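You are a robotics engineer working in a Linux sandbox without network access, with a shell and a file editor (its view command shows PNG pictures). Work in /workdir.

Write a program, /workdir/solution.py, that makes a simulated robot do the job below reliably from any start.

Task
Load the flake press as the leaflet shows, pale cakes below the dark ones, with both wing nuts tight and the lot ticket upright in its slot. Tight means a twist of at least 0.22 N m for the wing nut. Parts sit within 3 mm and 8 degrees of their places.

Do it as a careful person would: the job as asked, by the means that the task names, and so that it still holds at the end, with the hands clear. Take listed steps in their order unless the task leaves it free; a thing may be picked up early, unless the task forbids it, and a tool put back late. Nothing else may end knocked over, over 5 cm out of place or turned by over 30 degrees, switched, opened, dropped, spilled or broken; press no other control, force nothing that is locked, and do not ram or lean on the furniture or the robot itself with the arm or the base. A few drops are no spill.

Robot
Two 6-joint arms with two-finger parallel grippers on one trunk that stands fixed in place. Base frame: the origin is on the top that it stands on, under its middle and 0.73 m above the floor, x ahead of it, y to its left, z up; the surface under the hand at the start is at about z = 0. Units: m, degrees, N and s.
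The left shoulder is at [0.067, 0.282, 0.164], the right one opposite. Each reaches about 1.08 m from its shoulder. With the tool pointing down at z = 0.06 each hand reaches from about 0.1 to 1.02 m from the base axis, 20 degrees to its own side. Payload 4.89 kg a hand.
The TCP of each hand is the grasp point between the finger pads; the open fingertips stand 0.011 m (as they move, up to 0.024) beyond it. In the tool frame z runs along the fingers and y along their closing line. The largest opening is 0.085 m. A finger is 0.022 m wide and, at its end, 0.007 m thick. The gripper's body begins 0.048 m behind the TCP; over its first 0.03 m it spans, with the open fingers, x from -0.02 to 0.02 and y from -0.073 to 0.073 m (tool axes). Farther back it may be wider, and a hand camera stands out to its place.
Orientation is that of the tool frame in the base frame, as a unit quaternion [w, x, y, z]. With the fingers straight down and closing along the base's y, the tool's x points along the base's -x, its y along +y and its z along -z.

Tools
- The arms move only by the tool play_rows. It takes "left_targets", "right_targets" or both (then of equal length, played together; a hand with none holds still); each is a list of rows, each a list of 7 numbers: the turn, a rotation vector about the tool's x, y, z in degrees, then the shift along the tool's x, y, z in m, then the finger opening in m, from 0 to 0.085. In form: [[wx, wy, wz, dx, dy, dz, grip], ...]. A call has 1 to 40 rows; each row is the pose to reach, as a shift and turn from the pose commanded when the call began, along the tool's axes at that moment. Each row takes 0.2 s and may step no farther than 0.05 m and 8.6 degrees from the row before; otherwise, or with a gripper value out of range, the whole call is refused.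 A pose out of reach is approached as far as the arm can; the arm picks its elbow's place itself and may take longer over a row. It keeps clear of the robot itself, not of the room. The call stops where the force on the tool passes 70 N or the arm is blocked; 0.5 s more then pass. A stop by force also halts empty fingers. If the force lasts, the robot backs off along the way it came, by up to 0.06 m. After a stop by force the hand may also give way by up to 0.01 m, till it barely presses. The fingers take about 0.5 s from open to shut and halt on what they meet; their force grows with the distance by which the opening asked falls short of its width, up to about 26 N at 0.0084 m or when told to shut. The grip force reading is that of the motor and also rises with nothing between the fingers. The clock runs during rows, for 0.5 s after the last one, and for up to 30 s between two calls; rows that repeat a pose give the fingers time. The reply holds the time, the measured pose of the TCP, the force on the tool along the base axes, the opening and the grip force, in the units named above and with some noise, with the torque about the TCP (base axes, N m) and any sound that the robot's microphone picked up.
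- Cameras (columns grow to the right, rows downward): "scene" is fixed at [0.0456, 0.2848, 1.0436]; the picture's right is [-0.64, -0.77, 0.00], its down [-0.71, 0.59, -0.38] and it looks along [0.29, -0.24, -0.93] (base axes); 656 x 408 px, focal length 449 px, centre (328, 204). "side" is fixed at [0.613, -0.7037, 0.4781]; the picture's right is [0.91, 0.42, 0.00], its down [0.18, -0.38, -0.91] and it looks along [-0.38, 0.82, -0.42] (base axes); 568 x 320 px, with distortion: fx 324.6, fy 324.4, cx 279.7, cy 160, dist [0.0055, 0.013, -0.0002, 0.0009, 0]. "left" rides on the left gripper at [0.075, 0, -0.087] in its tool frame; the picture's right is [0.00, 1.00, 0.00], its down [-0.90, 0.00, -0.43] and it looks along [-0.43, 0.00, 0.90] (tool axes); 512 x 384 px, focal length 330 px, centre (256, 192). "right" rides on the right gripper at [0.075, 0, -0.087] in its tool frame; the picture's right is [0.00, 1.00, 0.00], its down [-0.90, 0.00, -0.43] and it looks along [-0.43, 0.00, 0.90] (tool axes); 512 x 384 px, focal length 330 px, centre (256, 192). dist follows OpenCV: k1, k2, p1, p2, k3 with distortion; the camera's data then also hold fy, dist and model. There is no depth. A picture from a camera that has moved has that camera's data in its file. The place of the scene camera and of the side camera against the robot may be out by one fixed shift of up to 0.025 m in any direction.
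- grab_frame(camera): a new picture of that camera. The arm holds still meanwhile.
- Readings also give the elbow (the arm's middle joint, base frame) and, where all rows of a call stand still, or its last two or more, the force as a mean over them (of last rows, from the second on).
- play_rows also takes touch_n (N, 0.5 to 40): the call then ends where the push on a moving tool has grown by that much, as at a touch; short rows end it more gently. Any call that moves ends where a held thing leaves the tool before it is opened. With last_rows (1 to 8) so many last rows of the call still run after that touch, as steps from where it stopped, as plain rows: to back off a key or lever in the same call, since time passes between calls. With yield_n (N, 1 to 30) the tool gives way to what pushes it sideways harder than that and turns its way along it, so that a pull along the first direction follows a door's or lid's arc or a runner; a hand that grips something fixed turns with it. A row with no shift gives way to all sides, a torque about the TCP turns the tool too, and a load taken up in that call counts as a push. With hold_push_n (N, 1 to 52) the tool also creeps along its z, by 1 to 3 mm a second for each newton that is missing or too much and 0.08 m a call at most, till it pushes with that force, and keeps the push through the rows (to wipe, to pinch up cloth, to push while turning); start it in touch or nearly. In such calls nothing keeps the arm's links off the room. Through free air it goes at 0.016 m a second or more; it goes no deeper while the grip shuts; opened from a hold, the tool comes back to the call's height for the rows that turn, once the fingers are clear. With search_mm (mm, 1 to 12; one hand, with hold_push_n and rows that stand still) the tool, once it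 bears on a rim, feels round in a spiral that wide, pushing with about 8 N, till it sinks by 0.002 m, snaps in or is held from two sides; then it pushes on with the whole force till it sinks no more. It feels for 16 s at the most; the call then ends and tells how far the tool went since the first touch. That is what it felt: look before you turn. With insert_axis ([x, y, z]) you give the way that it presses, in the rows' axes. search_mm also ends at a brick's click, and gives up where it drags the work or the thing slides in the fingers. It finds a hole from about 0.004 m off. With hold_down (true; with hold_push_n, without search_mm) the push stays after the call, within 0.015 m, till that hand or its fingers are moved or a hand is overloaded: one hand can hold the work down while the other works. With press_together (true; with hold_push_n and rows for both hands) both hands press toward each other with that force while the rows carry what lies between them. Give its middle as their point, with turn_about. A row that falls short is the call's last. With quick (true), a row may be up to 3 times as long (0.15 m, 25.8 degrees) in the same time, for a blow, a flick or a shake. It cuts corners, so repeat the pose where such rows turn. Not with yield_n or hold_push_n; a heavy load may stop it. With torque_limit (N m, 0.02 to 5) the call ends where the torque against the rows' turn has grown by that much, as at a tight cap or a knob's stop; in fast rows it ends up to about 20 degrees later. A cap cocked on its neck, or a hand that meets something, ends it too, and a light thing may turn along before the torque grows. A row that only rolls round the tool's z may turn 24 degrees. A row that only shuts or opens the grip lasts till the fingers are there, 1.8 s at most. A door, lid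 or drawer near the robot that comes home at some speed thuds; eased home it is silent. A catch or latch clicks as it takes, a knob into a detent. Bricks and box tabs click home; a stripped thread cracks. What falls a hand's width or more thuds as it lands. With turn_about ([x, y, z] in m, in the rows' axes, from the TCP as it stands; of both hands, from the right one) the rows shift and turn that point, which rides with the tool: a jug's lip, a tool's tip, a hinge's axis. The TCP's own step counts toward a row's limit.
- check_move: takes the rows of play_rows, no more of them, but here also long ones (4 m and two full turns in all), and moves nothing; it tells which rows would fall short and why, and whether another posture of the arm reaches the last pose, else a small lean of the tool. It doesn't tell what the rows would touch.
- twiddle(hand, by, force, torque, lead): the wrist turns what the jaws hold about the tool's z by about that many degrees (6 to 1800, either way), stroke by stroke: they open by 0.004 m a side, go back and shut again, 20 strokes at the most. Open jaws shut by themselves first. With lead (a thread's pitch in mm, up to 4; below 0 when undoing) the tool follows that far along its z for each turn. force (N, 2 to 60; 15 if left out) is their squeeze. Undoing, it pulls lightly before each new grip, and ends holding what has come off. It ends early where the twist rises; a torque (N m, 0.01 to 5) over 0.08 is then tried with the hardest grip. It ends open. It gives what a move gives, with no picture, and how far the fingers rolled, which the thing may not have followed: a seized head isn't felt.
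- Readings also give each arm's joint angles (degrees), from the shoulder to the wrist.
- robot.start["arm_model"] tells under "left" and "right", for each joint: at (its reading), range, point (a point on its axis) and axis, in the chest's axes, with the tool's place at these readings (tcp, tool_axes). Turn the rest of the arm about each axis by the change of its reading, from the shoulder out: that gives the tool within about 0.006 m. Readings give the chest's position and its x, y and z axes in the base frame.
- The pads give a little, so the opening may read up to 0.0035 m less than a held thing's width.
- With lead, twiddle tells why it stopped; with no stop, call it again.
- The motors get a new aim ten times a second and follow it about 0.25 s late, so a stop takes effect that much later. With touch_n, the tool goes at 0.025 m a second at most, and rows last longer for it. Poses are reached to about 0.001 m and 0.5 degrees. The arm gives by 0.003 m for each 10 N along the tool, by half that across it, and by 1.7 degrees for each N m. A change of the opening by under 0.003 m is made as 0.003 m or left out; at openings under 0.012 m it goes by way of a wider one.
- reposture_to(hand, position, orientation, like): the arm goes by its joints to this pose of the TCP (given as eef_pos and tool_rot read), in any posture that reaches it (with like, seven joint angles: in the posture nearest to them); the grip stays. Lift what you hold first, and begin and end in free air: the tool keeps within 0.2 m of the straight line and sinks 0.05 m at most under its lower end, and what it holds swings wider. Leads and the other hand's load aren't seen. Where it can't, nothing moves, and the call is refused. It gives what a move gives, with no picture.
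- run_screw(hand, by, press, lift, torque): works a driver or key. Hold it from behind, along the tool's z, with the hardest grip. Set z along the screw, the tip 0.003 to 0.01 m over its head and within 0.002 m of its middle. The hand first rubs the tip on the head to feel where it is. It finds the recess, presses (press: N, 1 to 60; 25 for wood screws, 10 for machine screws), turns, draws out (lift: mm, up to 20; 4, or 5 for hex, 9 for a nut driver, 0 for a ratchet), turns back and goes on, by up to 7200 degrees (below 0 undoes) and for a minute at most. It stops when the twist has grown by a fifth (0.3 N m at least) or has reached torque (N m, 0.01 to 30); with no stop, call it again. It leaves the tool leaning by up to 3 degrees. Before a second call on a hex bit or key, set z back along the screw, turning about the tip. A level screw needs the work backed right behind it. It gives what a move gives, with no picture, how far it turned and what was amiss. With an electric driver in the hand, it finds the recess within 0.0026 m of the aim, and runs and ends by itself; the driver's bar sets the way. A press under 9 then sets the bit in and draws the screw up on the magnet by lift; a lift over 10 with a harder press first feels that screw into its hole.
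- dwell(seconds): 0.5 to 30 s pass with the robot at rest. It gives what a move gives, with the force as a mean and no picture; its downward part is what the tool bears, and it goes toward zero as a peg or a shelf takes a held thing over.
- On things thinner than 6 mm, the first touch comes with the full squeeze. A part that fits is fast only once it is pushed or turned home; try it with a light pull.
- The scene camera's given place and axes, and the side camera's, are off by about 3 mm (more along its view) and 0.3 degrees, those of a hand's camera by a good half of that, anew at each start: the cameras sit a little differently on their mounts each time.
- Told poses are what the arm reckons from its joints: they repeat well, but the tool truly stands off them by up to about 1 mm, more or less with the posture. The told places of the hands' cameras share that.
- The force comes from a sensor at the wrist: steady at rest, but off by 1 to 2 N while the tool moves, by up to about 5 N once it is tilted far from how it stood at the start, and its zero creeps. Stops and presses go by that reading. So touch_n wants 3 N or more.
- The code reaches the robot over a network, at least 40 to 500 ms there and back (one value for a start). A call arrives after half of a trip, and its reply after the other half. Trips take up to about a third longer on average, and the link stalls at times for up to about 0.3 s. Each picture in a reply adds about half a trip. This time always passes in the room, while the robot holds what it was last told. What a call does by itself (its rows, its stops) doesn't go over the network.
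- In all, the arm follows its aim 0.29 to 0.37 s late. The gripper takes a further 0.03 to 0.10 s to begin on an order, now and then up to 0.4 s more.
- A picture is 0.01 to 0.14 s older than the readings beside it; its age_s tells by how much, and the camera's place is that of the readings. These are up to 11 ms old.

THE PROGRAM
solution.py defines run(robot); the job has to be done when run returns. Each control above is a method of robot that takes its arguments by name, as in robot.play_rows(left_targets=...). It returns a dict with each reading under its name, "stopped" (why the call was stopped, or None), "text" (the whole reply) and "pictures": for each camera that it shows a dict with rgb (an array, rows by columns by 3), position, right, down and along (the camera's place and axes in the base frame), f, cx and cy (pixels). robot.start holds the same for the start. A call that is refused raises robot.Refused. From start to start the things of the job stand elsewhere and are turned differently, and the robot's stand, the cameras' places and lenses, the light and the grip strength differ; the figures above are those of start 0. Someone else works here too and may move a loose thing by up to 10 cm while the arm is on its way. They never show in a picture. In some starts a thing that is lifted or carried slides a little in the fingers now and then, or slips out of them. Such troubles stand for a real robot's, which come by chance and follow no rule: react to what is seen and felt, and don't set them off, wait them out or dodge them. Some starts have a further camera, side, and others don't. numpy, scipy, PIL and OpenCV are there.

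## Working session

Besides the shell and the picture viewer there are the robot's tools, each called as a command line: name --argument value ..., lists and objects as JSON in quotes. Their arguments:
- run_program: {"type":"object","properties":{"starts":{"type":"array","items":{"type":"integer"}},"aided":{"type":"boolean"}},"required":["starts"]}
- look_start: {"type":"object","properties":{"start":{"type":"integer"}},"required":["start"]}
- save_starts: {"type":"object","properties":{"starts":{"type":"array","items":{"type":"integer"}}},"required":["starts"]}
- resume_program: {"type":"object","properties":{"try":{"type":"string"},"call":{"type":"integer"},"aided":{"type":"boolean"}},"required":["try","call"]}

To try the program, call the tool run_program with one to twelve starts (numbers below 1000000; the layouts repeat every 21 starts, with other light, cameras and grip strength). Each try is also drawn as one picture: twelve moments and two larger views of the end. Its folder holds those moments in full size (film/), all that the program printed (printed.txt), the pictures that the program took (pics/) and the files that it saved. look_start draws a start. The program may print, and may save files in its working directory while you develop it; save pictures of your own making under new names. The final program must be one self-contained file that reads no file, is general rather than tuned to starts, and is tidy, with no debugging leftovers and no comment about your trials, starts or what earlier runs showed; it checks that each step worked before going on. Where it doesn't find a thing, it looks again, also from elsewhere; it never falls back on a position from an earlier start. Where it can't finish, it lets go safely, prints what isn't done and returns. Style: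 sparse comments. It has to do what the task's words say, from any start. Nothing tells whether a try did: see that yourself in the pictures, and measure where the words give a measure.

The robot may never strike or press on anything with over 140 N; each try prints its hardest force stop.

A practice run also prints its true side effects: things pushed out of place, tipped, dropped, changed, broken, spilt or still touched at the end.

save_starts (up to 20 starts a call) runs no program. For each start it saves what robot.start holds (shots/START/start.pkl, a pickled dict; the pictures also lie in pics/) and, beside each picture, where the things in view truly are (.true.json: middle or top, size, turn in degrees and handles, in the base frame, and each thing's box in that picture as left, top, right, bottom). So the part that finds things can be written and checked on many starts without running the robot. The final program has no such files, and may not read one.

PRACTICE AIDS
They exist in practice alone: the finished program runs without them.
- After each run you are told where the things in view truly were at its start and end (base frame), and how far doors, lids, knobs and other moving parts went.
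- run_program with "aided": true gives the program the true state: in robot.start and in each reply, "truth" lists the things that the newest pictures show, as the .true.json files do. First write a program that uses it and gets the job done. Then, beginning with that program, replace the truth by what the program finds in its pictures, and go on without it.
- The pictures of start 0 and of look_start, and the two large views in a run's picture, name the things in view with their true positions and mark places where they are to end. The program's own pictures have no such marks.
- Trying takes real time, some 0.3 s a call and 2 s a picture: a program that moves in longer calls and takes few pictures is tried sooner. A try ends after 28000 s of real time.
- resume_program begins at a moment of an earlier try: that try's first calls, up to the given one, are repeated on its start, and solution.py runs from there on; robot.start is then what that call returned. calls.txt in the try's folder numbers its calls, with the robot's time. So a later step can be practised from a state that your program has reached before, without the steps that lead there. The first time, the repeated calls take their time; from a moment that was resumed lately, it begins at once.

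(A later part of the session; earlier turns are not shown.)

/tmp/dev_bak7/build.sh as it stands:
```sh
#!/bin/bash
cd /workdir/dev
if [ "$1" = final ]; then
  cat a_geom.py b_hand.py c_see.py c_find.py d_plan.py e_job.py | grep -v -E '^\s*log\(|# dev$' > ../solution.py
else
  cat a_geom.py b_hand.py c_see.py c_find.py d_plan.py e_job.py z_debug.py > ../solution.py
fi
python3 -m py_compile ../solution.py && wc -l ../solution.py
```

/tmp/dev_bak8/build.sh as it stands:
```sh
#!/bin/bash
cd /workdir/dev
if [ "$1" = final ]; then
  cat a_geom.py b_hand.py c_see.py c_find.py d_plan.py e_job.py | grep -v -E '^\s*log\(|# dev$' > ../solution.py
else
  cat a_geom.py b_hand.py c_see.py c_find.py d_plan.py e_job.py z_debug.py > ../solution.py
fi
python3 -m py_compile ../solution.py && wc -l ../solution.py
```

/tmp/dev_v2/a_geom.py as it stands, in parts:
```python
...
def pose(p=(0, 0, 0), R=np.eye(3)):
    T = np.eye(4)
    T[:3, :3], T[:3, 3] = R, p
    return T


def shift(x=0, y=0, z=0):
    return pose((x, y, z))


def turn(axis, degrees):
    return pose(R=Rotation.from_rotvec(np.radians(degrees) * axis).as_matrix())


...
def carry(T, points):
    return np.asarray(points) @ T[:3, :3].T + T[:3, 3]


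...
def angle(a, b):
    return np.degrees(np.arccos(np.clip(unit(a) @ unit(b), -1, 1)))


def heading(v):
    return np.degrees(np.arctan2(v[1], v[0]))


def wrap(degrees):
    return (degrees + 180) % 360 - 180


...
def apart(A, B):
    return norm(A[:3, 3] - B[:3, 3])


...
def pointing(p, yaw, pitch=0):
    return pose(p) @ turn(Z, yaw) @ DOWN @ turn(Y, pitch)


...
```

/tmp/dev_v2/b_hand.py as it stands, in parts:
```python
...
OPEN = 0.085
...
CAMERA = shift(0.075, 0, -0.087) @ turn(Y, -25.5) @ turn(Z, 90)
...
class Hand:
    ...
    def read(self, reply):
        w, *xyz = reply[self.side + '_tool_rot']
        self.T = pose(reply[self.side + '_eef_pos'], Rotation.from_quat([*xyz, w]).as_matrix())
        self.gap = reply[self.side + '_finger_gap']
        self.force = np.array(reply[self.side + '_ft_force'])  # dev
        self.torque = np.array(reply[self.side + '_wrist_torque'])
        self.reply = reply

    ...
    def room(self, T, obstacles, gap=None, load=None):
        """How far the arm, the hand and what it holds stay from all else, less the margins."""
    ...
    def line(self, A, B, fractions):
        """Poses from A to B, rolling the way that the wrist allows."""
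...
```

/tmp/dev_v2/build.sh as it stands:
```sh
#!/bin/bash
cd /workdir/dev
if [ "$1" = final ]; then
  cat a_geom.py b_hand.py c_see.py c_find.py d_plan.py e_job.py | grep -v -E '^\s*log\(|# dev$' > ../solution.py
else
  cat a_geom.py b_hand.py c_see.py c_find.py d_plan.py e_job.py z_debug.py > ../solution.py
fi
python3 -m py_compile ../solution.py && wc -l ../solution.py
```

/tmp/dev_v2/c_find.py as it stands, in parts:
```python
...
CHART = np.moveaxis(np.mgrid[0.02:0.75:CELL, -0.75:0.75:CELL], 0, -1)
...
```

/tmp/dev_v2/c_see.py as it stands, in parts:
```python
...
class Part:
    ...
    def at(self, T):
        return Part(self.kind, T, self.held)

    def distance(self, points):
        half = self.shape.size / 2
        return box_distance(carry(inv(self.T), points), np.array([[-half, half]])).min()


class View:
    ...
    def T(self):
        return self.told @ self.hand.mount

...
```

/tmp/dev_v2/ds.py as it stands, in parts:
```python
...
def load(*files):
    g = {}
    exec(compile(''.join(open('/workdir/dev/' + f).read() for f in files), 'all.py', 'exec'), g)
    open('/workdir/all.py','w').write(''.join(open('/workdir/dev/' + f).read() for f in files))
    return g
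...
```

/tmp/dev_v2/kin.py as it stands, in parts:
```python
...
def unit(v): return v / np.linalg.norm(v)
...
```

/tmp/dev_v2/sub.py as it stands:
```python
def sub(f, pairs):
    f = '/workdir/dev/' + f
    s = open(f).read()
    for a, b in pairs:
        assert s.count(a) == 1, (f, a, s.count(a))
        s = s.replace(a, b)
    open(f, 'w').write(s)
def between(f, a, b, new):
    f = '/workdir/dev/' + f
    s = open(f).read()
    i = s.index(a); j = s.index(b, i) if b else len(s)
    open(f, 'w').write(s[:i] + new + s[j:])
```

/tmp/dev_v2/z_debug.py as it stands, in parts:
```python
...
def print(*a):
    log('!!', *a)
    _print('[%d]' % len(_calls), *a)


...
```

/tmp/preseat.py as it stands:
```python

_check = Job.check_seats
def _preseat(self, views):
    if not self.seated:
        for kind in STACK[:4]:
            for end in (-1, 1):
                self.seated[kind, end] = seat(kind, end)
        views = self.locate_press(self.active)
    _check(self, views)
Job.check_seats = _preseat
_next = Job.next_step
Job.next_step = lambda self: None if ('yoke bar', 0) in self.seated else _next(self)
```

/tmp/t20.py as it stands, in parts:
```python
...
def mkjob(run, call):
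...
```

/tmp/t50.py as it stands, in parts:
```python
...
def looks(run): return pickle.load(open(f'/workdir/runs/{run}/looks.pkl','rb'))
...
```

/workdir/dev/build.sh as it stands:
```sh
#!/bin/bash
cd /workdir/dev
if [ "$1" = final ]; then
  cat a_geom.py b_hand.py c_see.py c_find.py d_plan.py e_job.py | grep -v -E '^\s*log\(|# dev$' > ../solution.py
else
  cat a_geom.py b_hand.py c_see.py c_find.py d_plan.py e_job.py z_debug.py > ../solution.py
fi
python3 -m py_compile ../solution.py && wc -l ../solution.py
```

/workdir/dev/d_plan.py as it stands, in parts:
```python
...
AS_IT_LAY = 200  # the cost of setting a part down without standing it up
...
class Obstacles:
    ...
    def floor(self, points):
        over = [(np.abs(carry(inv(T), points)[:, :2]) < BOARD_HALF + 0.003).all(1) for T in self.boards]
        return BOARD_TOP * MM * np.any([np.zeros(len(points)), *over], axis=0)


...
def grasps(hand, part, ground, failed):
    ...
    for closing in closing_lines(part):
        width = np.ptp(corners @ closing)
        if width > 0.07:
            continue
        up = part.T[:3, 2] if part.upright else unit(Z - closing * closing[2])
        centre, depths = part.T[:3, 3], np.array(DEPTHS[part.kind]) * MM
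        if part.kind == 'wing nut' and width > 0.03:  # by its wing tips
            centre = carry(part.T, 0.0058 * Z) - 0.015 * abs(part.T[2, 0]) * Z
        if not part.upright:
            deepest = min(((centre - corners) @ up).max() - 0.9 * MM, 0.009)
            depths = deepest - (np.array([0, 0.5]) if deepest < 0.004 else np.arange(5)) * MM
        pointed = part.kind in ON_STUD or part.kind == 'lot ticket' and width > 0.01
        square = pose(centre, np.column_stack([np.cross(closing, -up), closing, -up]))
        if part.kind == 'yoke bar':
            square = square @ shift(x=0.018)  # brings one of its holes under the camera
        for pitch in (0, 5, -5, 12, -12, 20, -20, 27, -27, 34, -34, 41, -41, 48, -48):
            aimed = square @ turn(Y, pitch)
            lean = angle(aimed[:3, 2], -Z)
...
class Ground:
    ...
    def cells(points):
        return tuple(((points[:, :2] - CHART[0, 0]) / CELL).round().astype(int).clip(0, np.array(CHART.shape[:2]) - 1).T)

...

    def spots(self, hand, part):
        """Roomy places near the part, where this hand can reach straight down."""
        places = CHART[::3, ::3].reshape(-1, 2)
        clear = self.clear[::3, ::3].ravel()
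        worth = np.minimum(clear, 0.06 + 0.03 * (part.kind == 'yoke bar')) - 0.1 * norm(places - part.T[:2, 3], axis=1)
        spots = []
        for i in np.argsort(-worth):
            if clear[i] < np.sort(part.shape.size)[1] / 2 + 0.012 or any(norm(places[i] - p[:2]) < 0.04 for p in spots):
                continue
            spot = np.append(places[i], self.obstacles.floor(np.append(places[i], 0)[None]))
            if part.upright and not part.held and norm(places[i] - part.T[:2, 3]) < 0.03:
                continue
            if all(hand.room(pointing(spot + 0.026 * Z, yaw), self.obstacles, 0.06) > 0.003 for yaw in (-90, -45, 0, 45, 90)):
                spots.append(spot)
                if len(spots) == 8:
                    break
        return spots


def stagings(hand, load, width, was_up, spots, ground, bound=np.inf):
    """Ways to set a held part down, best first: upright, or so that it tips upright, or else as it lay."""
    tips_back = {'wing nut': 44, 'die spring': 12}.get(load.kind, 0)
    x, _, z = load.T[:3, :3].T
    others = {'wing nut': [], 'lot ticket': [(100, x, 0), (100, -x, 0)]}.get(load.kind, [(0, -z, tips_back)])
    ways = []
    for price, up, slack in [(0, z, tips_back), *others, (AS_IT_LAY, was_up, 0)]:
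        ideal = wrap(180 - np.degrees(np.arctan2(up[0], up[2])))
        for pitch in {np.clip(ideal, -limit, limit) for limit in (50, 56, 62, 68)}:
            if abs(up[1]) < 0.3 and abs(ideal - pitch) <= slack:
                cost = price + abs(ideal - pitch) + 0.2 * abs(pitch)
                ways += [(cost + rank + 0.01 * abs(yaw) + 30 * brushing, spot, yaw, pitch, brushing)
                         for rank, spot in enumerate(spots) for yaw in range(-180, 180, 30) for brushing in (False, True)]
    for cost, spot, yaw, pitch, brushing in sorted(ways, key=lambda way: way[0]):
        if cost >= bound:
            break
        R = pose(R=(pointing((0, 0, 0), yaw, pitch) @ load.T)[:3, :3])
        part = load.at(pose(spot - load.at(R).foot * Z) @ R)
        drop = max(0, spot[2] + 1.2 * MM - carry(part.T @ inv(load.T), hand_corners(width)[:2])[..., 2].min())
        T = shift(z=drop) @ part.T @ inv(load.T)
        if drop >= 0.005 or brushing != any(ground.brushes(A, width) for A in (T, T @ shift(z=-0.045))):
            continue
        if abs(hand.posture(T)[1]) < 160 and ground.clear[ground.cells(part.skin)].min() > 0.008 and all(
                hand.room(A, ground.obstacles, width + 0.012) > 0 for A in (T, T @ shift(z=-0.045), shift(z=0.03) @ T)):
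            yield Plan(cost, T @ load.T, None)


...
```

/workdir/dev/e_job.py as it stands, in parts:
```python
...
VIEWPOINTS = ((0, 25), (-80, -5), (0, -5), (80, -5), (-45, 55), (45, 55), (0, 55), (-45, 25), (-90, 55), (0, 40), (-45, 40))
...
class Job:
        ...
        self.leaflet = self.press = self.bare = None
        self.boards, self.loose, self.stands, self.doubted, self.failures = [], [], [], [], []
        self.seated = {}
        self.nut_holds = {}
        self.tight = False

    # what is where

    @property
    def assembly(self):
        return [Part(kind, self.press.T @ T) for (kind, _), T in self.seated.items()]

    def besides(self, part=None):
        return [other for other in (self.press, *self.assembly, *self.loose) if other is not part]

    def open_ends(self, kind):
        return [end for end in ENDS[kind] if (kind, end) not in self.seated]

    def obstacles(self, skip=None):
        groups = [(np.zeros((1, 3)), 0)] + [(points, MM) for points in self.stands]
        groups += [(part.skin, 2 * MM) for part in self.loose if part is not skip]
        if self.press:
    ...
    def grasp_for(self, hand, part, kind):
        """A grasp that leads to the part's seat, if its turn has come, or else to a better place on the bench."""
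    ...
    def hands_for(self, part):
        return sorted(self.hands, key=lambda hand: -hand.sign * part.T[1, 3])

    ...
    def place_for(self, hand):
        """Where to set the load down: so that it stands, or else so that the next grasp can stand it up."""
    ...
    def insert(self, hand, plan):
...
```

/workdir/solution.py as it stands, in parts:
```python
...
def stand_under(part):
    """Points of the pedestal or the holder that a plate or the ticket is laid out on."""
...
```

```bash
cd /workdir; cut -c1-230 runs/058_start500013/log.txt | head -90
```

```text
[25] press right 3 <[274.6, -17.1, 0.0] yaw 157.0 tilt 0.0> 0.596 [-1.0, -0.5, -5.3, -0.1, -0.3, -0.1]
[35] press right 3 <[274.6, -17.2, 0.0] yaw 157.0 tilt 0.0> 0.7968 [-1.0, -0.5, -5.3, -0.1, -0.3, -0.1]
[35]   seated? yoke bar 0 [0.5, -0.3, -1.5] 1.183 0.0002894
[35] survey ((yoke bar <[398.5, -258.2, 25.0] yaw 96.6 tilt 90.0> 0.7845) (die spring <[217.7, 229.4, 24.0] yaw -10.5 tilt 0.0> 0.8056) (die spring <[327.0, 150.2, 24.0] yaw 1.3 tilt 0.0> 0.779) (wing nut <[236.5, -323.9, 21.5] ya
[35] == yoke bar None
[44]   inspect 3 (<[398.6, -257.2, 25.0] yaw 96.7 tilt 90.0> 0.6729)
[44]   topple <[398.6, -257.2, 25.0] yaw 96.7 tilt 90.0> <[421.4, -254.5, 57.2] yaw 96.7 tilt 180.0> <[378.7, -259.5, 17.0] yaw 96.7 tilt 0.0>
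[50] == yoke bar None
[59]   inspect 3 (<[382.9, -259.0, 25.0] yaw 94.1 tilt 90.0> 0.6817)
[59]   topple <[382.9, -259.0, 25.0] yaw 94.1 tilt 90.0> <[405.8, -257.4, 57.2] yaw -85.9 tilt 180.0> <[362.9, -260.4, 17.0] yaw 94.1 tilt 0.0>
[65] == yoke bar None
[74]   inspect 3 (<[367.7, -259.8, 25.0] yaw 95.7 tilt 90.0> 0.6619)
[74]   topple <[367.7, -259.8, 25.0] yaw 95.7 tilt 90.0> <[344.8, -262.1, 57.2] yaw 95.7 tilt 180.0> <[387.6, -257.8, 17.0] yaw 95.7 tilt 0.0>
[80] == yoke bar None
[89]   inspect 3 (<[382.3, -258.2, 25.0] yaw 95.4 tilt 90.0> 0.6664)
[89]   topple <[382.3, -258.2, 25.0] yaw 95.4 tilt 90.0> <[405.2, -256.1, 57.2] yaw 95.4 tilt 180.0> <[362.4, -260.1, 17.0] yaw 95.4 tilt 0.0>
[89]   grasp 205.2 <[380.6, -240.3, 40.5] yaw 95.4 tilt 180.0> 0.012
[93]   pre-grasp [-0.5, 0.5, -0.0] 0.06806 0.7313
[96]   gripped 0.0119 31.9 [-0.0, 0.3, 0.0]
[97] == yoke bar yoke bar
[97]   staging 204.3 <[317.0, -201.0, 25.0] yaw 150.0 tilt 90.0> <[301.1, -191.8, 40.4] yaw 150.0 tilt 180.0>
[100]   hold [-0.0, -0.1, 0.2] [0.0, 0.0, -0.2] (1.496 1.507) 0.9993
[101]   down [0.3, 0.0, 9.0]
[101] !! Setback: something lies where the yoke bar was to be set down.
[125] press left 3 <[275.1, -16.8, 0.0] yaw 157.2 tilt 0.0> 0.7972 [-0.0, -1.2, 1.8, 0.1, 0.0, 0.0]
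[125]   seated? yoke bar 0 [-0.6, -0.2, -1.2] 2.189 0.0002928
[125] survey ((die spring <[216.6, 229.5, 24.0] yaw -6.2 tilt 0.0> 0.7894) (die spring <[325.8, 150.5, 24.0] yaw -5.0 tilt 0.0> 0.7749) (wing nut <[236.1, -324.1, 21.5] yaw -39.0 tilt 0.0> 0.7991) (wing nut <[232.7, -191.8, 21.5] 
[125] == yoke bar yoke bar
[136] press right 3 <[274.6, -17.2, 0.0] yaw 157.0 tilt 0.0> 0.7746 [-1.0, -0.5, -5.3, -0.1, -0.3, -0.1]
[136]   staging 200.3 <[326.0, -228.0, 25.0] yaw -150.0 tilt 90.0> <[310.1, -237.2, 40.4] yaw -150.0 tilt 180.0>
[139]   hold [-0.0, 0.0, 0.2] [0.0, 0.0, 0.1] (1.448 1.525) 1.02
[141]   down [-0.1, 0.1, -0.0]
[143] == yoke bar None
[152]   inspect 3 (<[324.9, -230.5, 25.0] yaw -150.3 tilt 90.0> 0.7211)
[152]   topple <[324.9, -230.5, 25.0] yaw -150.3 tilt 90.0> <[336.3, -250.5, 57.2] yaw -150.3 tilt 180.0> <[315.0, -213.1, 17.0] yaw -150.3 tilt 0.0>
[158] == yoke bar None
[167]   inspect 3 (<[317.7, -217.5, 25.0] yaw 29.3 tilt 90.0> 0.6883)
[167]   topple <[317.7, -217.5, 25.0] yaw 29.3 tilt 90.0> <[306.5, -197.4, 57.2] yaw -150.7 tilt 180.0> <[327.5, -234.9, 17.0] yaw 29.3 tilt 0.0>
[173] == yoke bar None
[182]   inspect 3 (<[325.8, -231.1, 25.0] yaw -150.5 tilt 90.0> 0.6852)
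[182]   topple <[325.8, -231.1, 25.0] yaw -150.5 tilt 90.0> <[337.1, -251.1, 57.2] yaw -150.5 tilt 180.0> <[315.9, -213.7, 17.0] yaw -150.5 tilt 0.0>
[182]   grasp 200.5 <[310.1, -240.0, 40.5] yaw -150.5 tilt 180.0> 0.012
[186]   pre-grasp [-0.3, 0.2, -0.0] 0.02724 0.7471
[187] !! Setback: the fingers met something on their way to the yoke bar.
[225] press left 3 <[275.1, -16.9, 0.0] yaw 157.2 tilt 0.0> 0.8012 [-0.0, -1.2, 1.8, 0.1, 0.0, 0.0]
[225]   seated? yoke bar 0 [-0.2, -0.5, -0.9] 1.295 0.0001512
[225] survey ((yoke bar <[326.1, -231.9, 25.0] yaw 29.6 tilt 90.0> 0.7086) (die spring <[216.6, 229.6, 24.0] yaw 42.0 tilt 0.0> 0.8141) (die spring <[326.0, 150.4, 24.0] yaw -24.6 tilt 0.0> 0.7775) (wing nut <[233.0, -192.7, 21.5]
[225] == yoke bar None
[236] press right 3 <[274.6, -17.1, 0.0] yaw 157.0 tilt 0.0> 0.8018 [-1.0, -0.5, -5.3, -0.1, -0.3, -0.1]
[245]   inspect 3 (<[325.6, -231.2, 25.0] yaw 29.5 tilt 90.0> 0.743)
[245]   topple <[325.6, -231.2, 25.0] yaw 29.5 tilt 90.0> <[336.9, -251.3, 57.2] yaw -150.5 tilt 180.0> <[315.7, -213.8, 17.0] yaw 29.5 tilt 0.0>
[245] == yoke bar None
[254]   inspect 3 (<[236.9, -323.7, 21.5] yaw -39.2 tilt 0.0> 0.7858)
[254]   grasp 18.5 <[236.9, -323.7, 42.7] yaw -129.2 tilt 168.0> 0.04
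[258]   pre-grasp [0.2, 0.1, -0.0] 0.3107 0.7568
[264]   gripped 0.0401 31.7 [0.1, 0.0, 0.6]
[265] == yoke bar wing nut
[265]   staging 2.4 <[326.0, -426.0, 10.5] yaw -90.0 tilt 0.0> <[326.1, -426.0, 32.3] yaw 180.0 tilt 168.0>
[268]   hold [0.1, -1.3, -0.1] [-0.1, 0.0, -0.9] (1.42 1.441) 1.867
[270]   down [0.2, 0.4, -0.1]
[272] == yoke bar None
[272]   drag right <[325.6, -231.2, 63.2] yaw 90.0 tilt 180.0> <[320.4, -211.9, 63.2] yaw 90.0 tilt 180.0>
[278]   dragged <[320.8, -212.6, 62.4] yaw 90.2 tilt 179.9> [-0.5, -2.3, 6.3]
[279] == yoke bar None
[288]   inspect 3 (<[320.8, -213.6, 25.0] yaw 29.5 tilt 90.0> 0.7091)
[288]   topple <[320.8, -213.6, 25.0] yaw 29.5 tilt 90.0> <[309.5, -193.6, 57.2] yaw -150.5 tilt 180.0> <[330.7, -231.0, 17.0] yaw 29.5 tilt 0.0>
[288]   grasp 200.5 <[305.2, -222.5, 40.5] yaw -150.5 tilt 180.0> 0.012
[292]   pre-grasp [0.1, -0.0, -0.0] 0.02006 0.7362
[293] !! Setback: the fingers met something on their way to the yoke bar.
[331] press left 3 <[275.3, -16.8, 0.0] yaw 157.2 tilt 0.0> 0.8021 [-0.0, -1.2, 1.8, 0.1, 0.0, 0.0]
[331]   seated? yoke bar 0 [0.1, -0.2, -0.4] 5.593 0.0008837
[331] survey ((yoke bar <[321.2, -214.0, 25.0] yaw 29.6 tilt 90.0> 0.7374) (die spring <[216.5, 229.7, 24.0] yaw 27.7 tilt 0.0> 0.8123) (die spring <[326.0, 150.5, 24.0] yaw 1.5 tilt 0.0> 0.7943) (wing nut <[232.9, -192.4, 21.5] y
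[331] == yoke bar None
[342] press right 3 <[274.8, -17.1, -0.0] yaw 157.1 tilt 0.0> 0.8058 [-1.0, -0.5, -5.3, -0.1, -0.3, -0.1]
[351]   inspect 3 (<[320.8, -213.5, 25.0] yaw 29.6 tilt 90.0> 0.7487)
[351]   topple <[320.8, -213.5, 25.0] yaw 29.6 tilt 90.0> <[309.5, -193.5, 57.2] yaw -150.4 tilt 180.0> <[330.7, -230.9, 17.0] yaw 29.6 tilt 0.0>
[351] == yoke bar None
[351]   drag right <[320.8, -213.5, 63.2] yaw 90.0 tilt 180.0> <[320.8, -233.5, 63.2] yaw 90.0 tilt 180.0>
[357]   dragged <[321.7, -232.3, 62.6] yaw 89.8 tilt 179.7> [0.6, 2.7, 5.5]
[358] == yoke bar None
[367]   inspect 3 (<[321.3, -232.3, 25.0] yaw 30.1 tilt 90.0> 0.6947)
[367]   topple <[321.3, -232.3, 25.0] yaw 30.1 tilt 90.0> <[332.9, -252.2, 57.2] yaw -149.9 tilt 180.0> <[311.3, -215.0, 17.0] yaw 30.1 tilt 0.0>
[367]   grasp 201.9 <[336.9, -223.3, 40.5] yaw 30.1 tilt 180.0> 0.012
[371]   pre-grasp [0.0, 0.9, -0.0] 0.005134 0.7657
[375]   gripped 0.0119 32.2 [-0.1, 0.1, 0.2]
[376] == yoke bar yoke bar
[376]   staging 200.3 <[326.0, -237.0, 25.0] yaw -150.0 tilt 90.0> <[310.4, -246.0, 40.7] yaw -150.0 tilt 180.0>
[380]   hold [-0.0, -0.0, 0.1] [0.0, 0.0, 0.3] (1.529 1.535) 0.7806
[381]   down [-0.2, -0.4, 9.4]
[381] !! Setback: something lies where the yoke bar was to be set down.
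```

```bash
cd /workdir/dev; cp /tmp/dev_v2/d_plan.py /tmp/dev_v2/e_job.py .; python3 - <<'E'
from sub import sub, between
sub('c_see.py', [('''    @property
    def slotted(self):''', '''    @property
    def on_edge(self):
        return self.kind == 'yoke bar' and abs(self.T[2, 2]) < 0.5

    @property
    def slotted(self):''')])
sub('d_plan.py', [('''        if not part.upright:
            deepest =''', '''        if part.on_edge:
            depths = [-0.003]  # leaves room under the fingers for leaning it over
        elif not part.upright:
            deepest =''')])
between('d_plan.py', 'def stagings(', '        part = load.at(pose(spot', '''def stagings(hand, load, width, was_up, spots, ground, bound=np.inf):
    """Ways to set a held part down, best first: upright, or so that it tips upright, or else as it lay."""
    tips_back = {'wing nut': 44, 'die spring': 12}.get(load.kind, 0)
    x, y, z = load.T[:3, :3].T
    others = {'wing nut': [], 'lot ticket': [(100, x, 0, 0), (100, -x, 0, 0)]}.get(load.kind, [(0, -z, tips_back, 0)])
    if load.kind == 'yoke bar':  # taken on its edge, it is leant sideways until it falls flat
        others += [(10, up, 0, lean) for up in (y, -y) for lean in (36, -36)]
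    ways = []
    for price, up, slack, lean in [(0, z, tips_back, 0), *others, (AS_IT_LAY, was_up, 0, 0)]:
        ideal = wrap(180 - np.degrees(np.arctan2(up[0], up[2])))
        for pitch in {np.clip(ideal, -limit, limit) for limit in (50, 56, 62, 68)}:
            if abs(up[1]) < 0.3 and abs(ideal - pitch) <= slack:
                cost = price + abs(ideal - pitch) + 0.2 * abs(pitch)
                ways += [(cost + rank + 0.01 * abs(yaw) + 30 * brushing, spot, yaw, pitch, lean, brushing)
                         for rank, spot in enumerate(spots) for yaw in range(-180, 180, 30) for brushing in (False, True)]
    for cost, spot, yaw, pitch, lean, brushing in sorted(ways, key=lambda way: way[0]):
        if cost >= bound:
            break
        R = pose(R=(pointing((0, 0, 0), yaw) @ turn(X, lean) @ turn(Y, pitch) @ load.T)[:3, :3])
''')
sub('d_plan.py', [("ground.clear[ground.cells(part.skin)].min() > 0.008 and all(", "ground.clear[ground.cells(part.skin)].min() > (0.013 if lean else 0.008) and all(")])
E
./build.sh; grep -n -A22 "^def scrutinise" c_find.py; ls ../runs/*/looks.pkl | wc -l; du -sh ../runs
```

```text
1787 ../solution.py
154:def scrutinise(part, views, others, floor):
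155-    """The best account of a part that is seen from close by, whether it lies as was thought or tilted otherwise."""
156-    def refit(T):
157-        return settle(right_way_up(fit(part.at(T), views, LOOSE, (14, 10, 7, 5, 4, 3, 2, 2), others)), views, others)
158-
159-    def merit(seen):
160-        return seen.score + 0.5 * np.mean([edge_share(seen, view, others) for view in views])
161-
162-    first = refit(part.T)
163-    if first.score > 0.7 and merit(first) > 1.05 and first.T[2, 2] > 0.99:
164-        return first
165-    rivals = [refit(first.T @ turn(axis, tilt)) for axis in (X, Y, Z) for tilt in (-22, 22)]
166-    for view in views:
167-        shown = np.argwhere(view.tint(part.colour) * view.cover(first.solids, 12) > 0.5)[:, ::-1]
168-        if len(shown) > 100:
169-            rivals.append(recognise([part.kind], view, [shown.mean(0)], views, others, floor) or first)
170-    best = max(rivals, key=merit)
171-    best = best if merit(best) > merit(first) + 0.04 else first
172-    return best if merit(best) > 0.66 else None
173-
174-
175-def blobs(view, mask):
176-    """Patches of a mask that are the size of a part or two: (rank, pixels at their middle, the patch)."""
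124
13G	../runs
```

```bash
cd /workdir; ls dev /tmp/*.py | tr '\n' ' '; grep -l "grasp_for" /tmp/*.py dev/*.py | tr '\n' ' '; sed -n 40,95p dev/b_hand.py; df -h /workdir | tail -1
```

```text
/tmp/calls.py /tmp/col.py /tmp/final_v1.py /tmp/final_v2.py /tmp/hook.py /tmp/hook2.py /tmp/hook3.py /tmp/p1.py /tmp/p2.py /tmp/preseat.py /tmp/probe1.py /tmp/s137.py /tmp/sc.py /tmp/solution_keep.py /tmp/sum.py /tmp/sweep.py /tmp/t.py /tmp/t1.py /tmp/t10.py /tmp/t11.py /tmp/t12.py /tmp/t2.py /tmp/t20.py /tmp/t21.py /tmp/t22.py /tmp/t23.py /tmp/t3.py /tmp/t30.py /tmp/t31.py /tmp/t32.py /tmp/t33.py /tmp/t34.py /tmp/t35.py /tmp/t4.py /tmp/t40.py /tmp/t41.py /tmp/t5.py /tmp/t50.py /tmp/t51.py /tmp/t52.py /tmp/t53.py /tmp/t54.py /tmp/t55.py /tmp/t56.py /tmp/t6.py /tmp/t7.py /tmp/t8.py /tmp/t9.py  dev: a_geom.py b_hand.py base0.py build.sh c_find.py c_see.py collect.py crop.py d_plan.py ds.py e_job.py fitreach.py kin.py meas.py mk.py mont.py sub.py x_common.py x_nut.py x_phys.py x_t.py z_debug.py z_faults.py /tmp/final_v1.py /tmp/final_v2.py /tmp/p1.py /tmp/s137.py /tmp/solution_keep.py /tmp/t55.py dev/e_job.py     def __init__(self, robot, side):
        self.robot, self.side = robot, side
        self.sign = 1 if side == 'left' else -1
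        self.shoulder = np.add(robot.start['arm_model'][side]['point'][0], robot.start['chest position'])
        self.home = pointing((0.45, 0.45 * self.sign, 0.36), 0)
        self.mount, self.calibrated, self.cast = np.eye(4), False, None
        self.load = self.width = self.taken_at = None
        self.read(robot.start)
        self.aim = self.T
        self.grip = min(self.gap, OPEN)

    def read(self, reply):
        w, *xyz = reply[self.side + '_tool_rot']
        self.T = pose(reply[self.side + '_eef_pos'], Rotation.from_quat([*xyz, w]).as_matrix())
        self.gap = reply[self.side + '_finger_gap']
        self.force = np.array(reply[self.side + '_ft_force'])  # dev
        self.torque = np.array(reply[self.side + '_wrist_torque'])
        self.reply = reply

    def posture(self, T):
        """For a tool pose: the room left to the robot's own body, the wrist's roll, and the wrist's links."""
        wrist = carry(T, -0.242 * Z)
        away = wrist - self.shoulder
        if norm(away[:2]) < 0.15:
            return -1, 0, None
        bearing = np.arctan2(away[1], away[0]) + self.sign * np.arcsin(0.1337 / norm(away[:2]))
        out = np.array([np.cos(bearing), np.sin(bearing), 0])
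        across = np.cross(Z, out)
        link = unit(np.cross(T[:3, 2], across))
        knuckle = wrist - 0.0997 * link
        u, h = (knuckle - self.shoulder) @ out, knuckle[2] - self.shoulder[2]
        cosine = (u * u + h * h - 0.4265 ** 2 - 0.392 ** 2) / (2 * 0.4265 * 0.392)
        if not -0.928 < cosine < 0.97 or abs(T[:3, 2] @ across) > 0.94:
            return -1, 0, None
        bend = np.arccos(cosine)
        lift = np.arctan2(u, h) - np.arctan2(0.392 * np.sin(bend), 0.4265 + 0.392 * cosine)
        roll = np.degrees(np.arctan2(-T[:3, 1] @ link, -T[:3, 0] @ link))
        if abs(roll) > 173 or np.degrees(lift + bend + np.arctan2(link[2], link @ out)) > 265:
            return -1, roll, None
        joint = self.shoulder - self.sign * 0.138 * across
        elbow = joint + 0.4265 * (np.sin(lift) * out + np.cos(lift) * Z)
        rim = carry(T, [(0, s * y, z) for s in (-1, 1) for y, z in ((0.045, 0.01), (0.065, -0.04), (0.065, -0.09))]
                    + [(0.085, 0, -0.095), (-0.05, 0, -0.1)])
        axis = carry(T, np.linspace(-0.06, -0.242, 5)[:, None] * Z)
        reach = np.vstack([np.linspace(joint, elbow, 6), np.linspace(elbow + self.sign * 0.13 * across, knuckle, 6)])
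        room = min(segment_distance(rim, self.shoulder * (1, 1, 0), self.shoulder) - 0.11,
                   segment_distance(rim, self.shoulder, joint) - 0.1,
                   segment_distance(rim, joint, elbow) - 0.1,
                   segment_distance(axis, self.shoulder, joint) - 0.135,
                   segment_distance(axis, joint, elbow) - 0.135,
                   segment_distance(reach[:7], 0 * Z, Z) - 0.155,
                   segment_distance(np.vstack([reach, axis]), 0 * Z, Z) - 0.12,
                   segment_distance(rim, 0 * Z, 0.08 * Z) - 0.1,
                   segment_distance(rim, 0 * Z, Z) - 0.07)
        return room, roll, ((carry(T, -0.19 * Z), wrist), (wrist, knuckle), (knuckle, reach[-3]))

/dev/vda        252G   14G   68G  17% /
```

```bash
cd /workdir; cat /tmp/t55.py | head -40; cat dev/z_faults.py; cat /tmp/hook3.py
```

```text
import sys; sys.path.insert(0,'/tmp')
from t50 import *
import glob,time,os
n=0
for d in sorted(glob.glob('/workdir/runs/'+sys.argv[1])):
    run=os.path.basename(d); L=looks(run); job,_=mkjob(run,30)
    for i,l in enumerate(L):
        if l['tag']!='fetch': continue
        job.press=Part('press',l['press']); job.seated=dict(l['seated']); job.stands=l['stands']; job.boards=l['boards']; job.bare=l['bare']
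        job.loose=[Part(*p) for p in l['loose']]
        part=min(job.loose,key=lambda p:apart(p.T,l['part'][1]))
        hand=job.hands[l['side']=='right']
        gr=job.grasp_for(hand,part,job.next_step())
        old=l['T']@shift(z=0.045); n+=1
        ground=Ground(job.bare,job.obstacles(part))
        if not gr: print(run,l['call'],'none'); continue
        b0,b1=ground.brushes(old,l['gap']),ground.brushes(gr.T,gr.opening)
        if turned(gr.T,old)>3 or apart(gr.T,old)>0.002 or b1: print(run,l['call'],part.kind,(part.T[:3,3]*1000).round(),'turned',round(turned(gr.T,old)),'brush',b0,b1,'cost',round(gr.cost),'lean',round(angle(old[:3,2],-Z)),round(angle(gr.T[:3,2],-Z)),flush=True)
print(n)


_follow, _rng = Hand.follow, []


def _faulty_follow(self, stops):
    import sys
    if not _rng:
        _rng.append(np.random.default_rng(int(1e4 * np.abs(self.robot.start['right_eef_pos']).sum()) + SEED))
    rng = _rng[0]
    if self.load and FAULTS.get(self.load.kind) and sys._getframe(3).f_code.co_name == 'deliver':
        FAULTS[self.load.kind] -= 1
        path = [T for A, B in zip(stops, stops[1:]) for T in self.leg(A, B, ease=True)]
        cut = max(1, int(len(path) * rng.uniform(*WHERE)))
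        self.play(path[:cut])
        log('!! INJECTED DROP', self.load.kind, self.T[:3, 3] * 1000)
        self.grip = min(OPEN, self.gap + 0.02)
        self.play([T for B in path[cut:cut + 2][-1:] for T in self.leg(self.aim, B)] or [self.aim] * 2)
        self.set_grip(0)
        _jobs[0].injected = True
        return False
    return _follow(self, stops)


Hand.follow = _faulty_follow
MOST_SETBACKS, MOST_MOVES = 5 + 2 * max(FAULTS.values()), 30 + 15 * max(FAULTS.values())


def _work(self):
    hand = min(self.hands, key=lambda h: h.T[2, 3])
    self.active = hand
    hand.move(hand.T @ shift(z=fingertip(0.05476) - fingertip(0.03876) + MM))
    hand.look()
    for opening in (0.0428, 0.0388, 0.0348, 0.0308, 0):
        if opening or hand.gap > 0.035:
            hand.set_grip(opening)
        log(opening, hand.gap, hand.reply[hand.side + '_grip_force'], hand.force, hand.T)
        hand.look()
    hand.move(shift(z=0.03) @ hand.aim)
    log(hand.gap)
    hand.look()


Job.work = _work
Job.withdraw = lambda self: None
Job.undone = lambda self: ['(test)']
```

```bash
cd /workdir; cat > /tmp/t60.py <<'E'
import sys; sys.path.insert(0,'/tmp')
from t50 import *
import glob,time,os
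rng=np.random.default_rng(0)
seen=set()
for d in sorted(glob.glob('/workdir/runs/0[45]*/looks.pkl'),reverse=True):
    run=d.split('/')[-2]; lay=int(run.split('start')[1])%21
    if lay in seen or run.startswith('058'): continue
    L=looks(run)
    ls=[l for l in L if l['tag']=='fetch' and l['part'][0]=='yoke bar' and 'bare' in l]
    if not ls: continue
    seen.add(lay); l=ls[0]
    job,_=mkjob(run,30); job.leaflet=l['leaflet']
    out=[]
    for k in range(4):
        job.press=Part('press',l['press']); job.seated=dict(l['seated']); job.stands=l['stands']; job.boards=l['boards']; job.bare=l['bare']
        job.loose=[Part(*p) for p in l['loose']]
        part=min(job.loose,key=lambda p:apart(p.T,l['part'][1]))
        T0=part.T
        for _ in range(200):
            p=T0[:3,3]+np.append(rng.uniform(-1,1,2)*(0.01,0.03,0.1,0.15)[k],0)
            T=pose(p*(1,1,0))@turn(Z,heading(T0[:3,0])+rng.uniform(-1,1)*(8,15,60,90)[k])@turn(X,90)
            ob=job.obstacles(part); part.T=T
            fl=ob.floor(part.skin); part.T=shift(z=0.014+fl.max())@T
            if part.distance(ob.points)>0.003 and (fl==fl.max()).mean()>0.65: break
        t=time.time()
        res='-'
        for hand in job.hands_for(part):
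            gr=job.grasp_for(hand,part,'yoke bar')
            if gr:
                hand.load,hand.width,hand.taken_at,hand.T=Part('yoke bar',inv(gr.T)@part.T,True),gr.width,part.T,shift(z=0.03)@gr.T
                job.loose.remove(part)
                plan=job.place_for(hand); hand.load=None
                res='%s %d/%d tilt %d at %s'%(hand.side[0],gr.cost,plan.cost,angle(plan.goal[:3,2],Z),(plan.goal[:2,3]*1000).round().astype(int))
                break
        out.append(res+' %.0fs'%(time.time()-t))
    print(lay,' | '.join(out),flush=True)
E
timeout 560 python3 /tmp/t60.py
```

```text
11 - 4s | r 209/208 tilt 90 at [353 231] 4s | - 5s | - 3s
18 r 207/207 tilt 90 at [308 195] 8s | l 26/19 tilt 54 at [308 195] 4s | r 207/207 tilt 90 at [308 195] 8s | r 207/207 tilt 90 at [308 195] 7s
17 r 209/208 tilt 90 at [344 222] 3s | r 209/208 tilt 90 at [344 222] 3s | r 209/208 tilt 90 at [344 222] 4s | r 206/206 tilt 90 at [344 222] 4s
16 r 203/202 tilt 90 at [ 317 -327] 5s | r 203/202 tilt 90 at [ 317 -327] 5s | r 207/207 tilt 90 at [182  69] 5s | r 211/201 tilt 90 at [ 317 -327] 5s
14 r 17/16 tilt 126 at [344 222] 1s | r 17/16 tilt 126 at [344 222] 1s | r 201/200 tilt 90 at [434 -57] 3s | - 0s
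13 r 15/14 tilt 126 at [ 479 -282] 0s | r 14/13 tilt 126 at [ 479 -282] 0s | r 17/16 tilt 126 at [ 479 -282] 0s | r 33/14 tilt 126 at [344 222] 0s
9 - 5s | - 5s | - 4s | - 1s
8 r 201/201 tilt 90 at [ 308 -318] 3s | r 201/201 tilt 90 at [ 308 -318] 3s | r 202/202 tilt 90 at [ 308 -318] 3s | r 217/200 tilt 90 at [ 317 -318] 3s
6 r 29/13 tilt 54 at [ 209 -102] 1s | r 29/13 tilt 126 at [ 209 -102] 1s | - 0s | r 31/14 tilt 54 at [ 209 -102] 0s
5 r 201/201 tilt 90 at [434  42] 6s | r 201/201 tilt 90 at [434  42] 6s | r 201/202 tilt 90 at [434  42] 9s | r 201/201 tilt 90 at [434  42] 6s
1 r 13/12 tilt 54 at [335 222] 0s | r 12/11 tilt 54 at [335 222] 0s | r 13/12 tilt 54 at [335 222] 0s | r 19/10 tilt 126 at [ 479 -282] 0s
0 r 202/201 tilt 90 at [ 308 -336] 3s | r 203/202 tilt 90 at [ 308 -336] 3s | r 202/201 tilt 90 at [ 308 -336] 3s | r 204/203 tilt 90 at [ 308 -336] 3s
7 - 4s | - 4s | - 4s | l 208/207 tilt 90 at [353 312] 7s
20 r 204/207 tilt 90 at [245  42] 8s | r 203/206 tilt 90 at [245  42] 8s | r 204/204 tilt 90 at [245  42] 3s | r 220/203 tilt 90 at [ 326 -426] 7s
15 r 13/12 tilt 54 at [ 479 -192] 0s | r 17/16 tilt 54 at [ 479 -228] 0s | r 11/10 tilt 54 at [ 479 -210] 0s | r 13/12 tilt 54 at [ 479 -210] 0s
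12 r 15/15 tilt 126 at [299  15] 1s | r 14/14 tilt 126 at [299  15] 1s | r 16/16 tilt 126 at [299  15] 1s | r 42/16 tilt 126 at [299  15] 1s
10 l 202/202 tilt 90 at [299 258] 7s | l 202/202 tilt 90 at [299 258] 6s | l 202/202 tilt 90 at [299 258] 7s | l 203/202 tilt 90 at [299 258] 6s
3 r 15/14 tilt 54 at [ 479 -246] 0s | r 15/14 tilt 54 at [ 479 -273] 0s | r 14/13 tilt 54 at [ 479 -255] 0s | r 15/14 tilt 126 at [ 479 -273] 0s
2 r 202/201 tilt 90 at [308 204] 8s | r 202/201 tilt 90 at [308 204] 8s | r 202/201 tilt 90 at [308 204] 8s | r 211/202 tilt 90 at [335 222] 1s
19 r 203/202 tilt 90 at [200 -57] 2s | r 202/201 tilt 90 at [200 -57] 2s | r 203/202 tilt 90 at [200 -57] 2s | r 35/14 tilt 54 at [ 488 -273] 0s
4 r 205/204 tilt 90 at [ 308 -336] 2s | r 206/205 tilt 90 at [ 308 -336] 2s | r 204/204 tilt 90 at [ 308 -336] 3s | r 208/207 tilt 90 at [ 308 -336] 3s
```

```bash
cd /workdir/dev; python3 - <<'E'
from sub import sub, between
between('d_plan.py', '    def spots(self, hand, part):', 'def stagings(', '''    def strips(self, places):
        """For a bar that is centred on each of these places: the room beside its middle line at the best yaw, and that yaw."""
        lines = [np.linspace(-0.09, 0.09, 13)[:, None, None] * turn(Z, yaw)[:2, 0] + places for yaw in range(0, 180, 3)]
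        clear = np.array([self.clear[self.cells(line.reshape(-1, 2))].reshape(len(line), -1).min(0) for line in lines])
        return clear.max(0), 3 * clear.argmax(0)

    def spots(self, hand, part):
        """Roomy places near the part, where this hand can reach straight down, each with the yaws to try there."""
        places, is_bar = CHART[::3, ::3].reshape(-1, 2), part.kind == 'yoke bar'
        clear, along = self.strips(places) if is_bar else (self.clear[::3, ::3].ravel(), None)
        worth = np.minimum(clear, 0.06) - 0.1 * norm(places - part.T[:2, 3], axis=1)
        spots = []
        for i in np.argsort(-worth):
            if clear[i] < np.sort(part.shape.size)[1] / 2 + 0.012 or any(norm(places[i] - p[:2]) < 0.04 for p, _ in spots):
                continue
            spot = np.append(places[i], self.obstacles.floor(np.append(places[i], 0)[None]))
            if part.upright and not part.held and norm(places[i] - part.T[:2, 3]) < 0.03:
                continue
            yaws = (along[i] - 180, along[i]) if is_bar else (-90, -45, 0, 45, 90)
            reached = (hand.room(pointing(spot + 0.026 * Z, yaw), self.obstacles, 0.06) > 0.003 for yaw in yaws)
            if any(reached) if is_bar else all(reached):
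                spots.append((spot, yaws if is_bar else range(-180, 180, 30)))
                if len(spots) == 8:
                    break
        return spots


''')
sub('d_plan.py', [("(0.013 if lean else 0.008)", "0.008"),
 ("for rank, spot in enumerate(spots) for yaw in range(-180, 180, 30) for brushing", "for rank, (spot, yaws) in enumerate(spots) for yaw in yaws for brushing")])
E
grep -n "spots" e_job.py d_plan.py | cut -c1-150; ./build.sh; cd ..; timeout 560 python3 /tmp/t60.py
```

```text
e_job.py:172:        spots = ground.spots(hand, part)
e_job.py:174:            hand, load, grasp.width, grasp.T[2, :3], spots, ground, bound), None))
e_job.py:320:        spots = ground.spots(hand, load.at(hand.T @ load.T))
e_job.py:322:        for plan in itertools.islice(stagings(hand, load, hand.width, was_up, spots, ground), 30):
d_plan.py:161:    def spots(self, hand, part):
d_plan.py:166:        spots = []
d_plan.py:168:            if clear[i] < np.sort(part.shape.size)[1] / 2 + 0.012 or any(norm(places[i] - p[:2]) < 0.04 for p, _ in spots):
d_plan.py:176:                spots.append((spot, yaws if is_bar else range(-180, 180, 30)))
d_plan.py:177:                if len(spots) == 8:
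d_plan.py:179:        return spots
d_plan.py:182:def stagings(hand, load, width, was_up, spots, ground, bound=np.inf):
d_plan.py:196:                         for rank, (spot, yaws) in enumerate(spots) for yaw in yaws for brushing in (False, True)]
1795 ../solution.py
11 r 10/10 tilt 126 at [362 -84] 1s | r 10/10 tilt 54 at [362 -84] 1s | r 10/10 tilt 126 at [362 -84] 1s | r 11/11 tilt 54 at [362 -84] 1s
18 r 13/12 tilt 126 at [ 479 -138] 2s | r 13/12 tilt 126 at [ 479 -138] 2s | r 11/10 tilt 126 at [ 479 -138] 2s | r 13/12 tilt 126 at [ 479 -138] 2s
17 r 11/10 tilt 54 at [ 155 -138] 2s | r 11/10 tilt 126 at [ 155 -138] 3s | r 11/10 tilt 126 at [ 155 -138] 2s | r 10/10 tilt 126 at [ 155 -138] 2s
16 r 14/13 tilt 126 at [164 -21] 1s | r 14/13 tilt 126 at [164 -21] 1s | r 13/12 tilt 54 at [164 -21] 1s | r 21/11 tilt 54 at [ 299 -318] 1s
14 r 20/12 tilt 54 at [ 461 -111] 1s | r 20/12 tilt 54 at [ 461 -111] 1s | r 19/11 tilt 126 at [ 479 -282] 1s | - 0s
13 r 11/10 tilt 54 at [ 488 -282] 1s | r 11/10 tilt 54 at [ 488 -282] 1s | r 11/10 tilt 54 at [ 488 -282] 1s | r 29/10 tilt 126 at [ 488 -282] 1s
9 r 13/12 tilt 126 at [164 -21] 2s | r 13/12 tilt 126 at [164 -21] 2s | r 13/12 tilt 126 at [164 -21] 2s | r 63/15 tilt 54 at [164 -21] 2s
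8 r 10/10 tilt 54 at [ 290 -300] 1s | r 10/10 tilt 54 at [ 290 -300] 1s | r 10/10 tilt 54 at [ 290 -300] 1s | r 26/10 tilt 54 at [ 290 -300] 1s
6 r 12/11 tilt 54 at [ 164 -165] 1s | r 12/11 tilt 126 at [ 164 -165] 1s | - 0s | r 31/14 tilt 126 at [ 164 -165] 1s
5 r 14/13 tilt 54 at [ 452 -102] 1s | r 13/12 tilt 54 at [ 452 -102] 1s | r 14/13 tilt 54 at [ 452 -102] 1s | r 13/12 tilt 54 at [ 452 -102] 1s
1 r 11/10 tilt 126 at [ 479 -273] 2s | r 11/10 tilt 126 at [ 479 -273] 2s | r 11/10 tilt 126 at [ 479 -273] 2s | r 19/10 tilt 126 at [ 488 -282] 3s
0 r 12/12 tilt 54 at [434  96] 1s | r 12/12 tilt 54 at [434  96] 1s | r 12/12 tilt 126 at [434  96] 1s | r 12/12 tilt 54 at [434  96] 1s
7 r 11/10 tilt 126 at [164 -21] 2s | r 12/11 tilt 126 at [164 -21] 2s | r 11/10 tilt 126 at [164 -21] 1s | r 11/10 tilt 54 at [164 -21] 2s
20 r 11/10 tilt 126 at [ 479 -282] 1s | r 11/10 tilt 126 at [ 479 -282] 1s | r 11/10 tilt 126 at [ 479 -282] 1s | r 27/10 tilt 126 at [ 479 -282] 1s
15 r 11/10 tilt 54 at [ 479 -210] 2s | r 11/10 tilt 54 at [ 479 -210] 2s | r 11/10 tilt 54 at [ 479 -210] 2s | r 11/10 tilt 54 at [ 479 -219] 2s
12 r 10/10 tilt 126 at [290  15] 1s | r 10/10 tilt 126 at [290  15] 1s | r 10/10 tilt 126 at [290  15] 1s | r 37/11 tilt 126 at [344  15] 1s
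10 r 15/14 tilt 126 at [164  96] 2s | r 15/14 tilt 54 at [164  96] 2s | r 15/14 tilt 126 at [164  96] 2s | r 15/14 tilt 126 at [164  96] 2s
3 r 11/10 tilt 126 at [ 479 -246] 1s | r 11/10 tilt 54 at [ 479 -273] 1s | r 11/10 tilt 126 at [ 479 -255] 1s | r 11/10 tilt 126 at [ 479 -273] 1s
2 r 15/14 tilt 126 at [173  24] 2s | r 15/14 tilt 54 at [173  24] 2s | r 15/14 tilt 54 at [173  24] 2s | r 20/11 tilt 54 at [ 164 -120] 1s
19 r 11/10 tilt 126 at [ 488 -264] 1s | r 11/10 tilt 54 at [ 488 -273] 1s | r 11/10 tilt 54 at [ 488 -273] 1s | r 31/10 tilt 54 at [ 488 -273] 1s
4 r 10/10 tilt 126 at [272  15] 2s | r 10/10 tilt 126 at [272  15] 2s | r 10/10 tilt 126 at [272  15] 2s | r 10/10 tilt 126 at [272  15] 2s
```

```bash
cd /workdir; python3 - <<'E'
s=open('/tmp/t60.py').read()
s=s.replace("for k in range(4):","for k in (0,3):")
s=s.replace("                break\n        out","""                g=plan.goal; y=g[:3,1]*np.sign(g[2,1]); way=unit(y*(1,1,0))
                fl=job.obstacles().floor(g[None,:3,3])[0]
                F=Part('yoke bar',pose(g[:3,3]*(1,1,0)+0.0106*way+(fl+0.006)*Z)@turn(Z,heading(g[:3,0])))
                job.loose.append(F); ob=job.obstacles()
                for h2 in job.hands_for(F):
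                    g2=job.grasp_for(h2,F,'yoke bar'); nv=0
                    for yaw,pitch in VIEWPOINTS:
                        R=pointing((0,0,0),yaw*h2.sign,pitch); V=pose(F.T[:3,3]-carry(R@CAMERA,(0,-0.012,0.26)))@R
                        nv+=all(h2.room(V,ob,gap)>0.005 for gap in (0,0.04,OPEN))
                    res+=' %s:%s/%dv'%(h2.side[0],g2 and int(g2.cost),nv)
                break
        out""")
open('/tmp/t61.py','w').write(s)
E
timeout 560 python3 /tmp/t61.py; python3 - <<'E'
import pickle
L=pickle.load(open('/workdir/runs/055_start500000/looks.pkl','rb'))
print([ (s.mean(0)*1000).round(1) for s in L[-1]['stands']])
E
```

```text
11 r 10/10 tilt 126 at [362 -84] r:4/8v l:4/7v 2s | r 11/11 tilt 54 at [362 -84] r:4/8v l:4/7v 2s
18 r 13/12 tilt 126 at [ 479 -138] r:3/8v l:4/5v 2s | r 12/12 tilt 126 at [ 479 -138] r:3/8v l:4/5v 2s
17 r 11/10 tilt 126 at [ 155 -138] r:8/9v l:7/5v 3s | r 10/10 tilt 126 at [ 155 -138] r:8/9v l:7/5v 3s
16 r 14/13 tilt 126 at [164 -21] r:8/8v l:7/7v 2s | r 21/11 tilt 54 at [ 299 -318] r:4/11v l:50/2v 1s
14 r 20/12 tilt 54 at [ 461 -111] r:4/7v l:3/5v 1s | r 26/11 tilt 126 at [ 479 -282] r:4/8v l:4/3v 1s
13 r 11/10 tilt 54 at [ 488 -282] r:8/9v l:7/3v 1s | r 27/10 tilt 126 at [ 488 -282] r:8/9v l:7/3v 1s
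9 r 13/12 tilt 126 at [164 -21] r:18/8v l:17/8v 2s | r 21/12 tilt 54 at [164 -21] r:18/8v l:17/8v 2s
8 r 10/10 tilt 54 at [ 290 -300] r:13/11v l:None/4v 2s | r 11/10 tilt 54 at [ 290 -300] r:13/11v l:None/4v 2s
6 r 12/11 tilt 126 at [ 164 -165] r:8/10v l:7/5v 1s | r 32/11 tilt 54 at [164 -75] r:7/8v l:7/7v 1s
5 r 14/13 tilt 54 at [ 452 -102] r:4/7v l:3/5v 1s | r 14/13 tilt 126 at [ 452 -102] r:4/7v l:3/5v 1s
1 r 11/10 tilt 54 at [ 479 -273] r:10/10v l:9/3v 3s | r 29/10 tilt 126 at [ 479 -273] r:10/10v l:9/3v 3s
0 r 12/12 tilt 126 at [434  96] l:5/7v r:7/6v 2s | r 12/12 tilt 54 at [434  96] l:5/7v r:7/6v 2s
7 r 12/11 tilt 126 at [164 -21] r:8/7v l:7/7v 2s | r 13/11 tilt 126 at [ 155 -174] r:14/11v l:13/4v 2s
20 r 11/10 tilt 126 at [ 479 -282] r:11/9v l:12/3v 1s | r 11/10 tilt 54 at [ 479 -282] r:11/9v l:12/3v 1s
15 r 11/10 tilt 54 at [ 479 -210] r:3/9v l:3/4v 2s | r 11/10 tilt 54 at [ 479 -219] r:3/9v l:3/4v 2s
12 r 10/10 tilt 126 at [290  15] l:3/8v r:3/8v 2s | r 10/10 tilt 126 at [290  15] l:3/8v r:3/8v 2s
10 r 15/14 tilt 126 at [164  96] l:8/10v r:6/6v 3s | r 32/15 tilt 126 at [164  96] l:8/10v r:6/6v 3s
3 r 11/10 tilt 54 at [ 479 -255] r:10/10v l:9/4v 1s | r 11/10 tilt 54 at [ 479 -273] r:10/10v l:9/3v 2s
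2 r 15/14 tilt 54 at [173  24] l:7/7v r:4/7v 2s | r 19/14 tilt 54 at [173  24] l:7/7v r:4/7v 2s
19 r 11/10 tilt 54 at [ 488 -255] r:8/9v l:7/4v 1s | r 24/11 tilt 54 at [ 488 -273] r:8/9v l:7/3v 1s
4 r 10/10 tilt 126 at [272  15] l:3/9v r:3/9v 3s | r 18/11 tilt 54 at [272  15] l:3/9v r:3/9v 2s
[array([ 314.9, -268. ,   20. ]), array([ 319.2, -183. ,   20. ]), array([ 313.6, -334.6,   23. ])]
```

```bash
cd /workdir/dev; python3 - <<'E'
s=open('/tmp/preseat.py').read()
s=s.replace("        views = self.locate_press","""        self.stands = [stand_under(Part('parting plate', shift(0.312, y, 0.023))) for y in (-0.185, -0.27)] + [stand_under(Part('lot ticket', shift(0.315, -0.335, 0.036)))]
        views = self.locate_press""")
open('/tmp/preseat.py','w').write(s)
E
./build.sh; cat /tmp/preseat.py >> ../solution.py
```

```text
1795 ../solution.py
```

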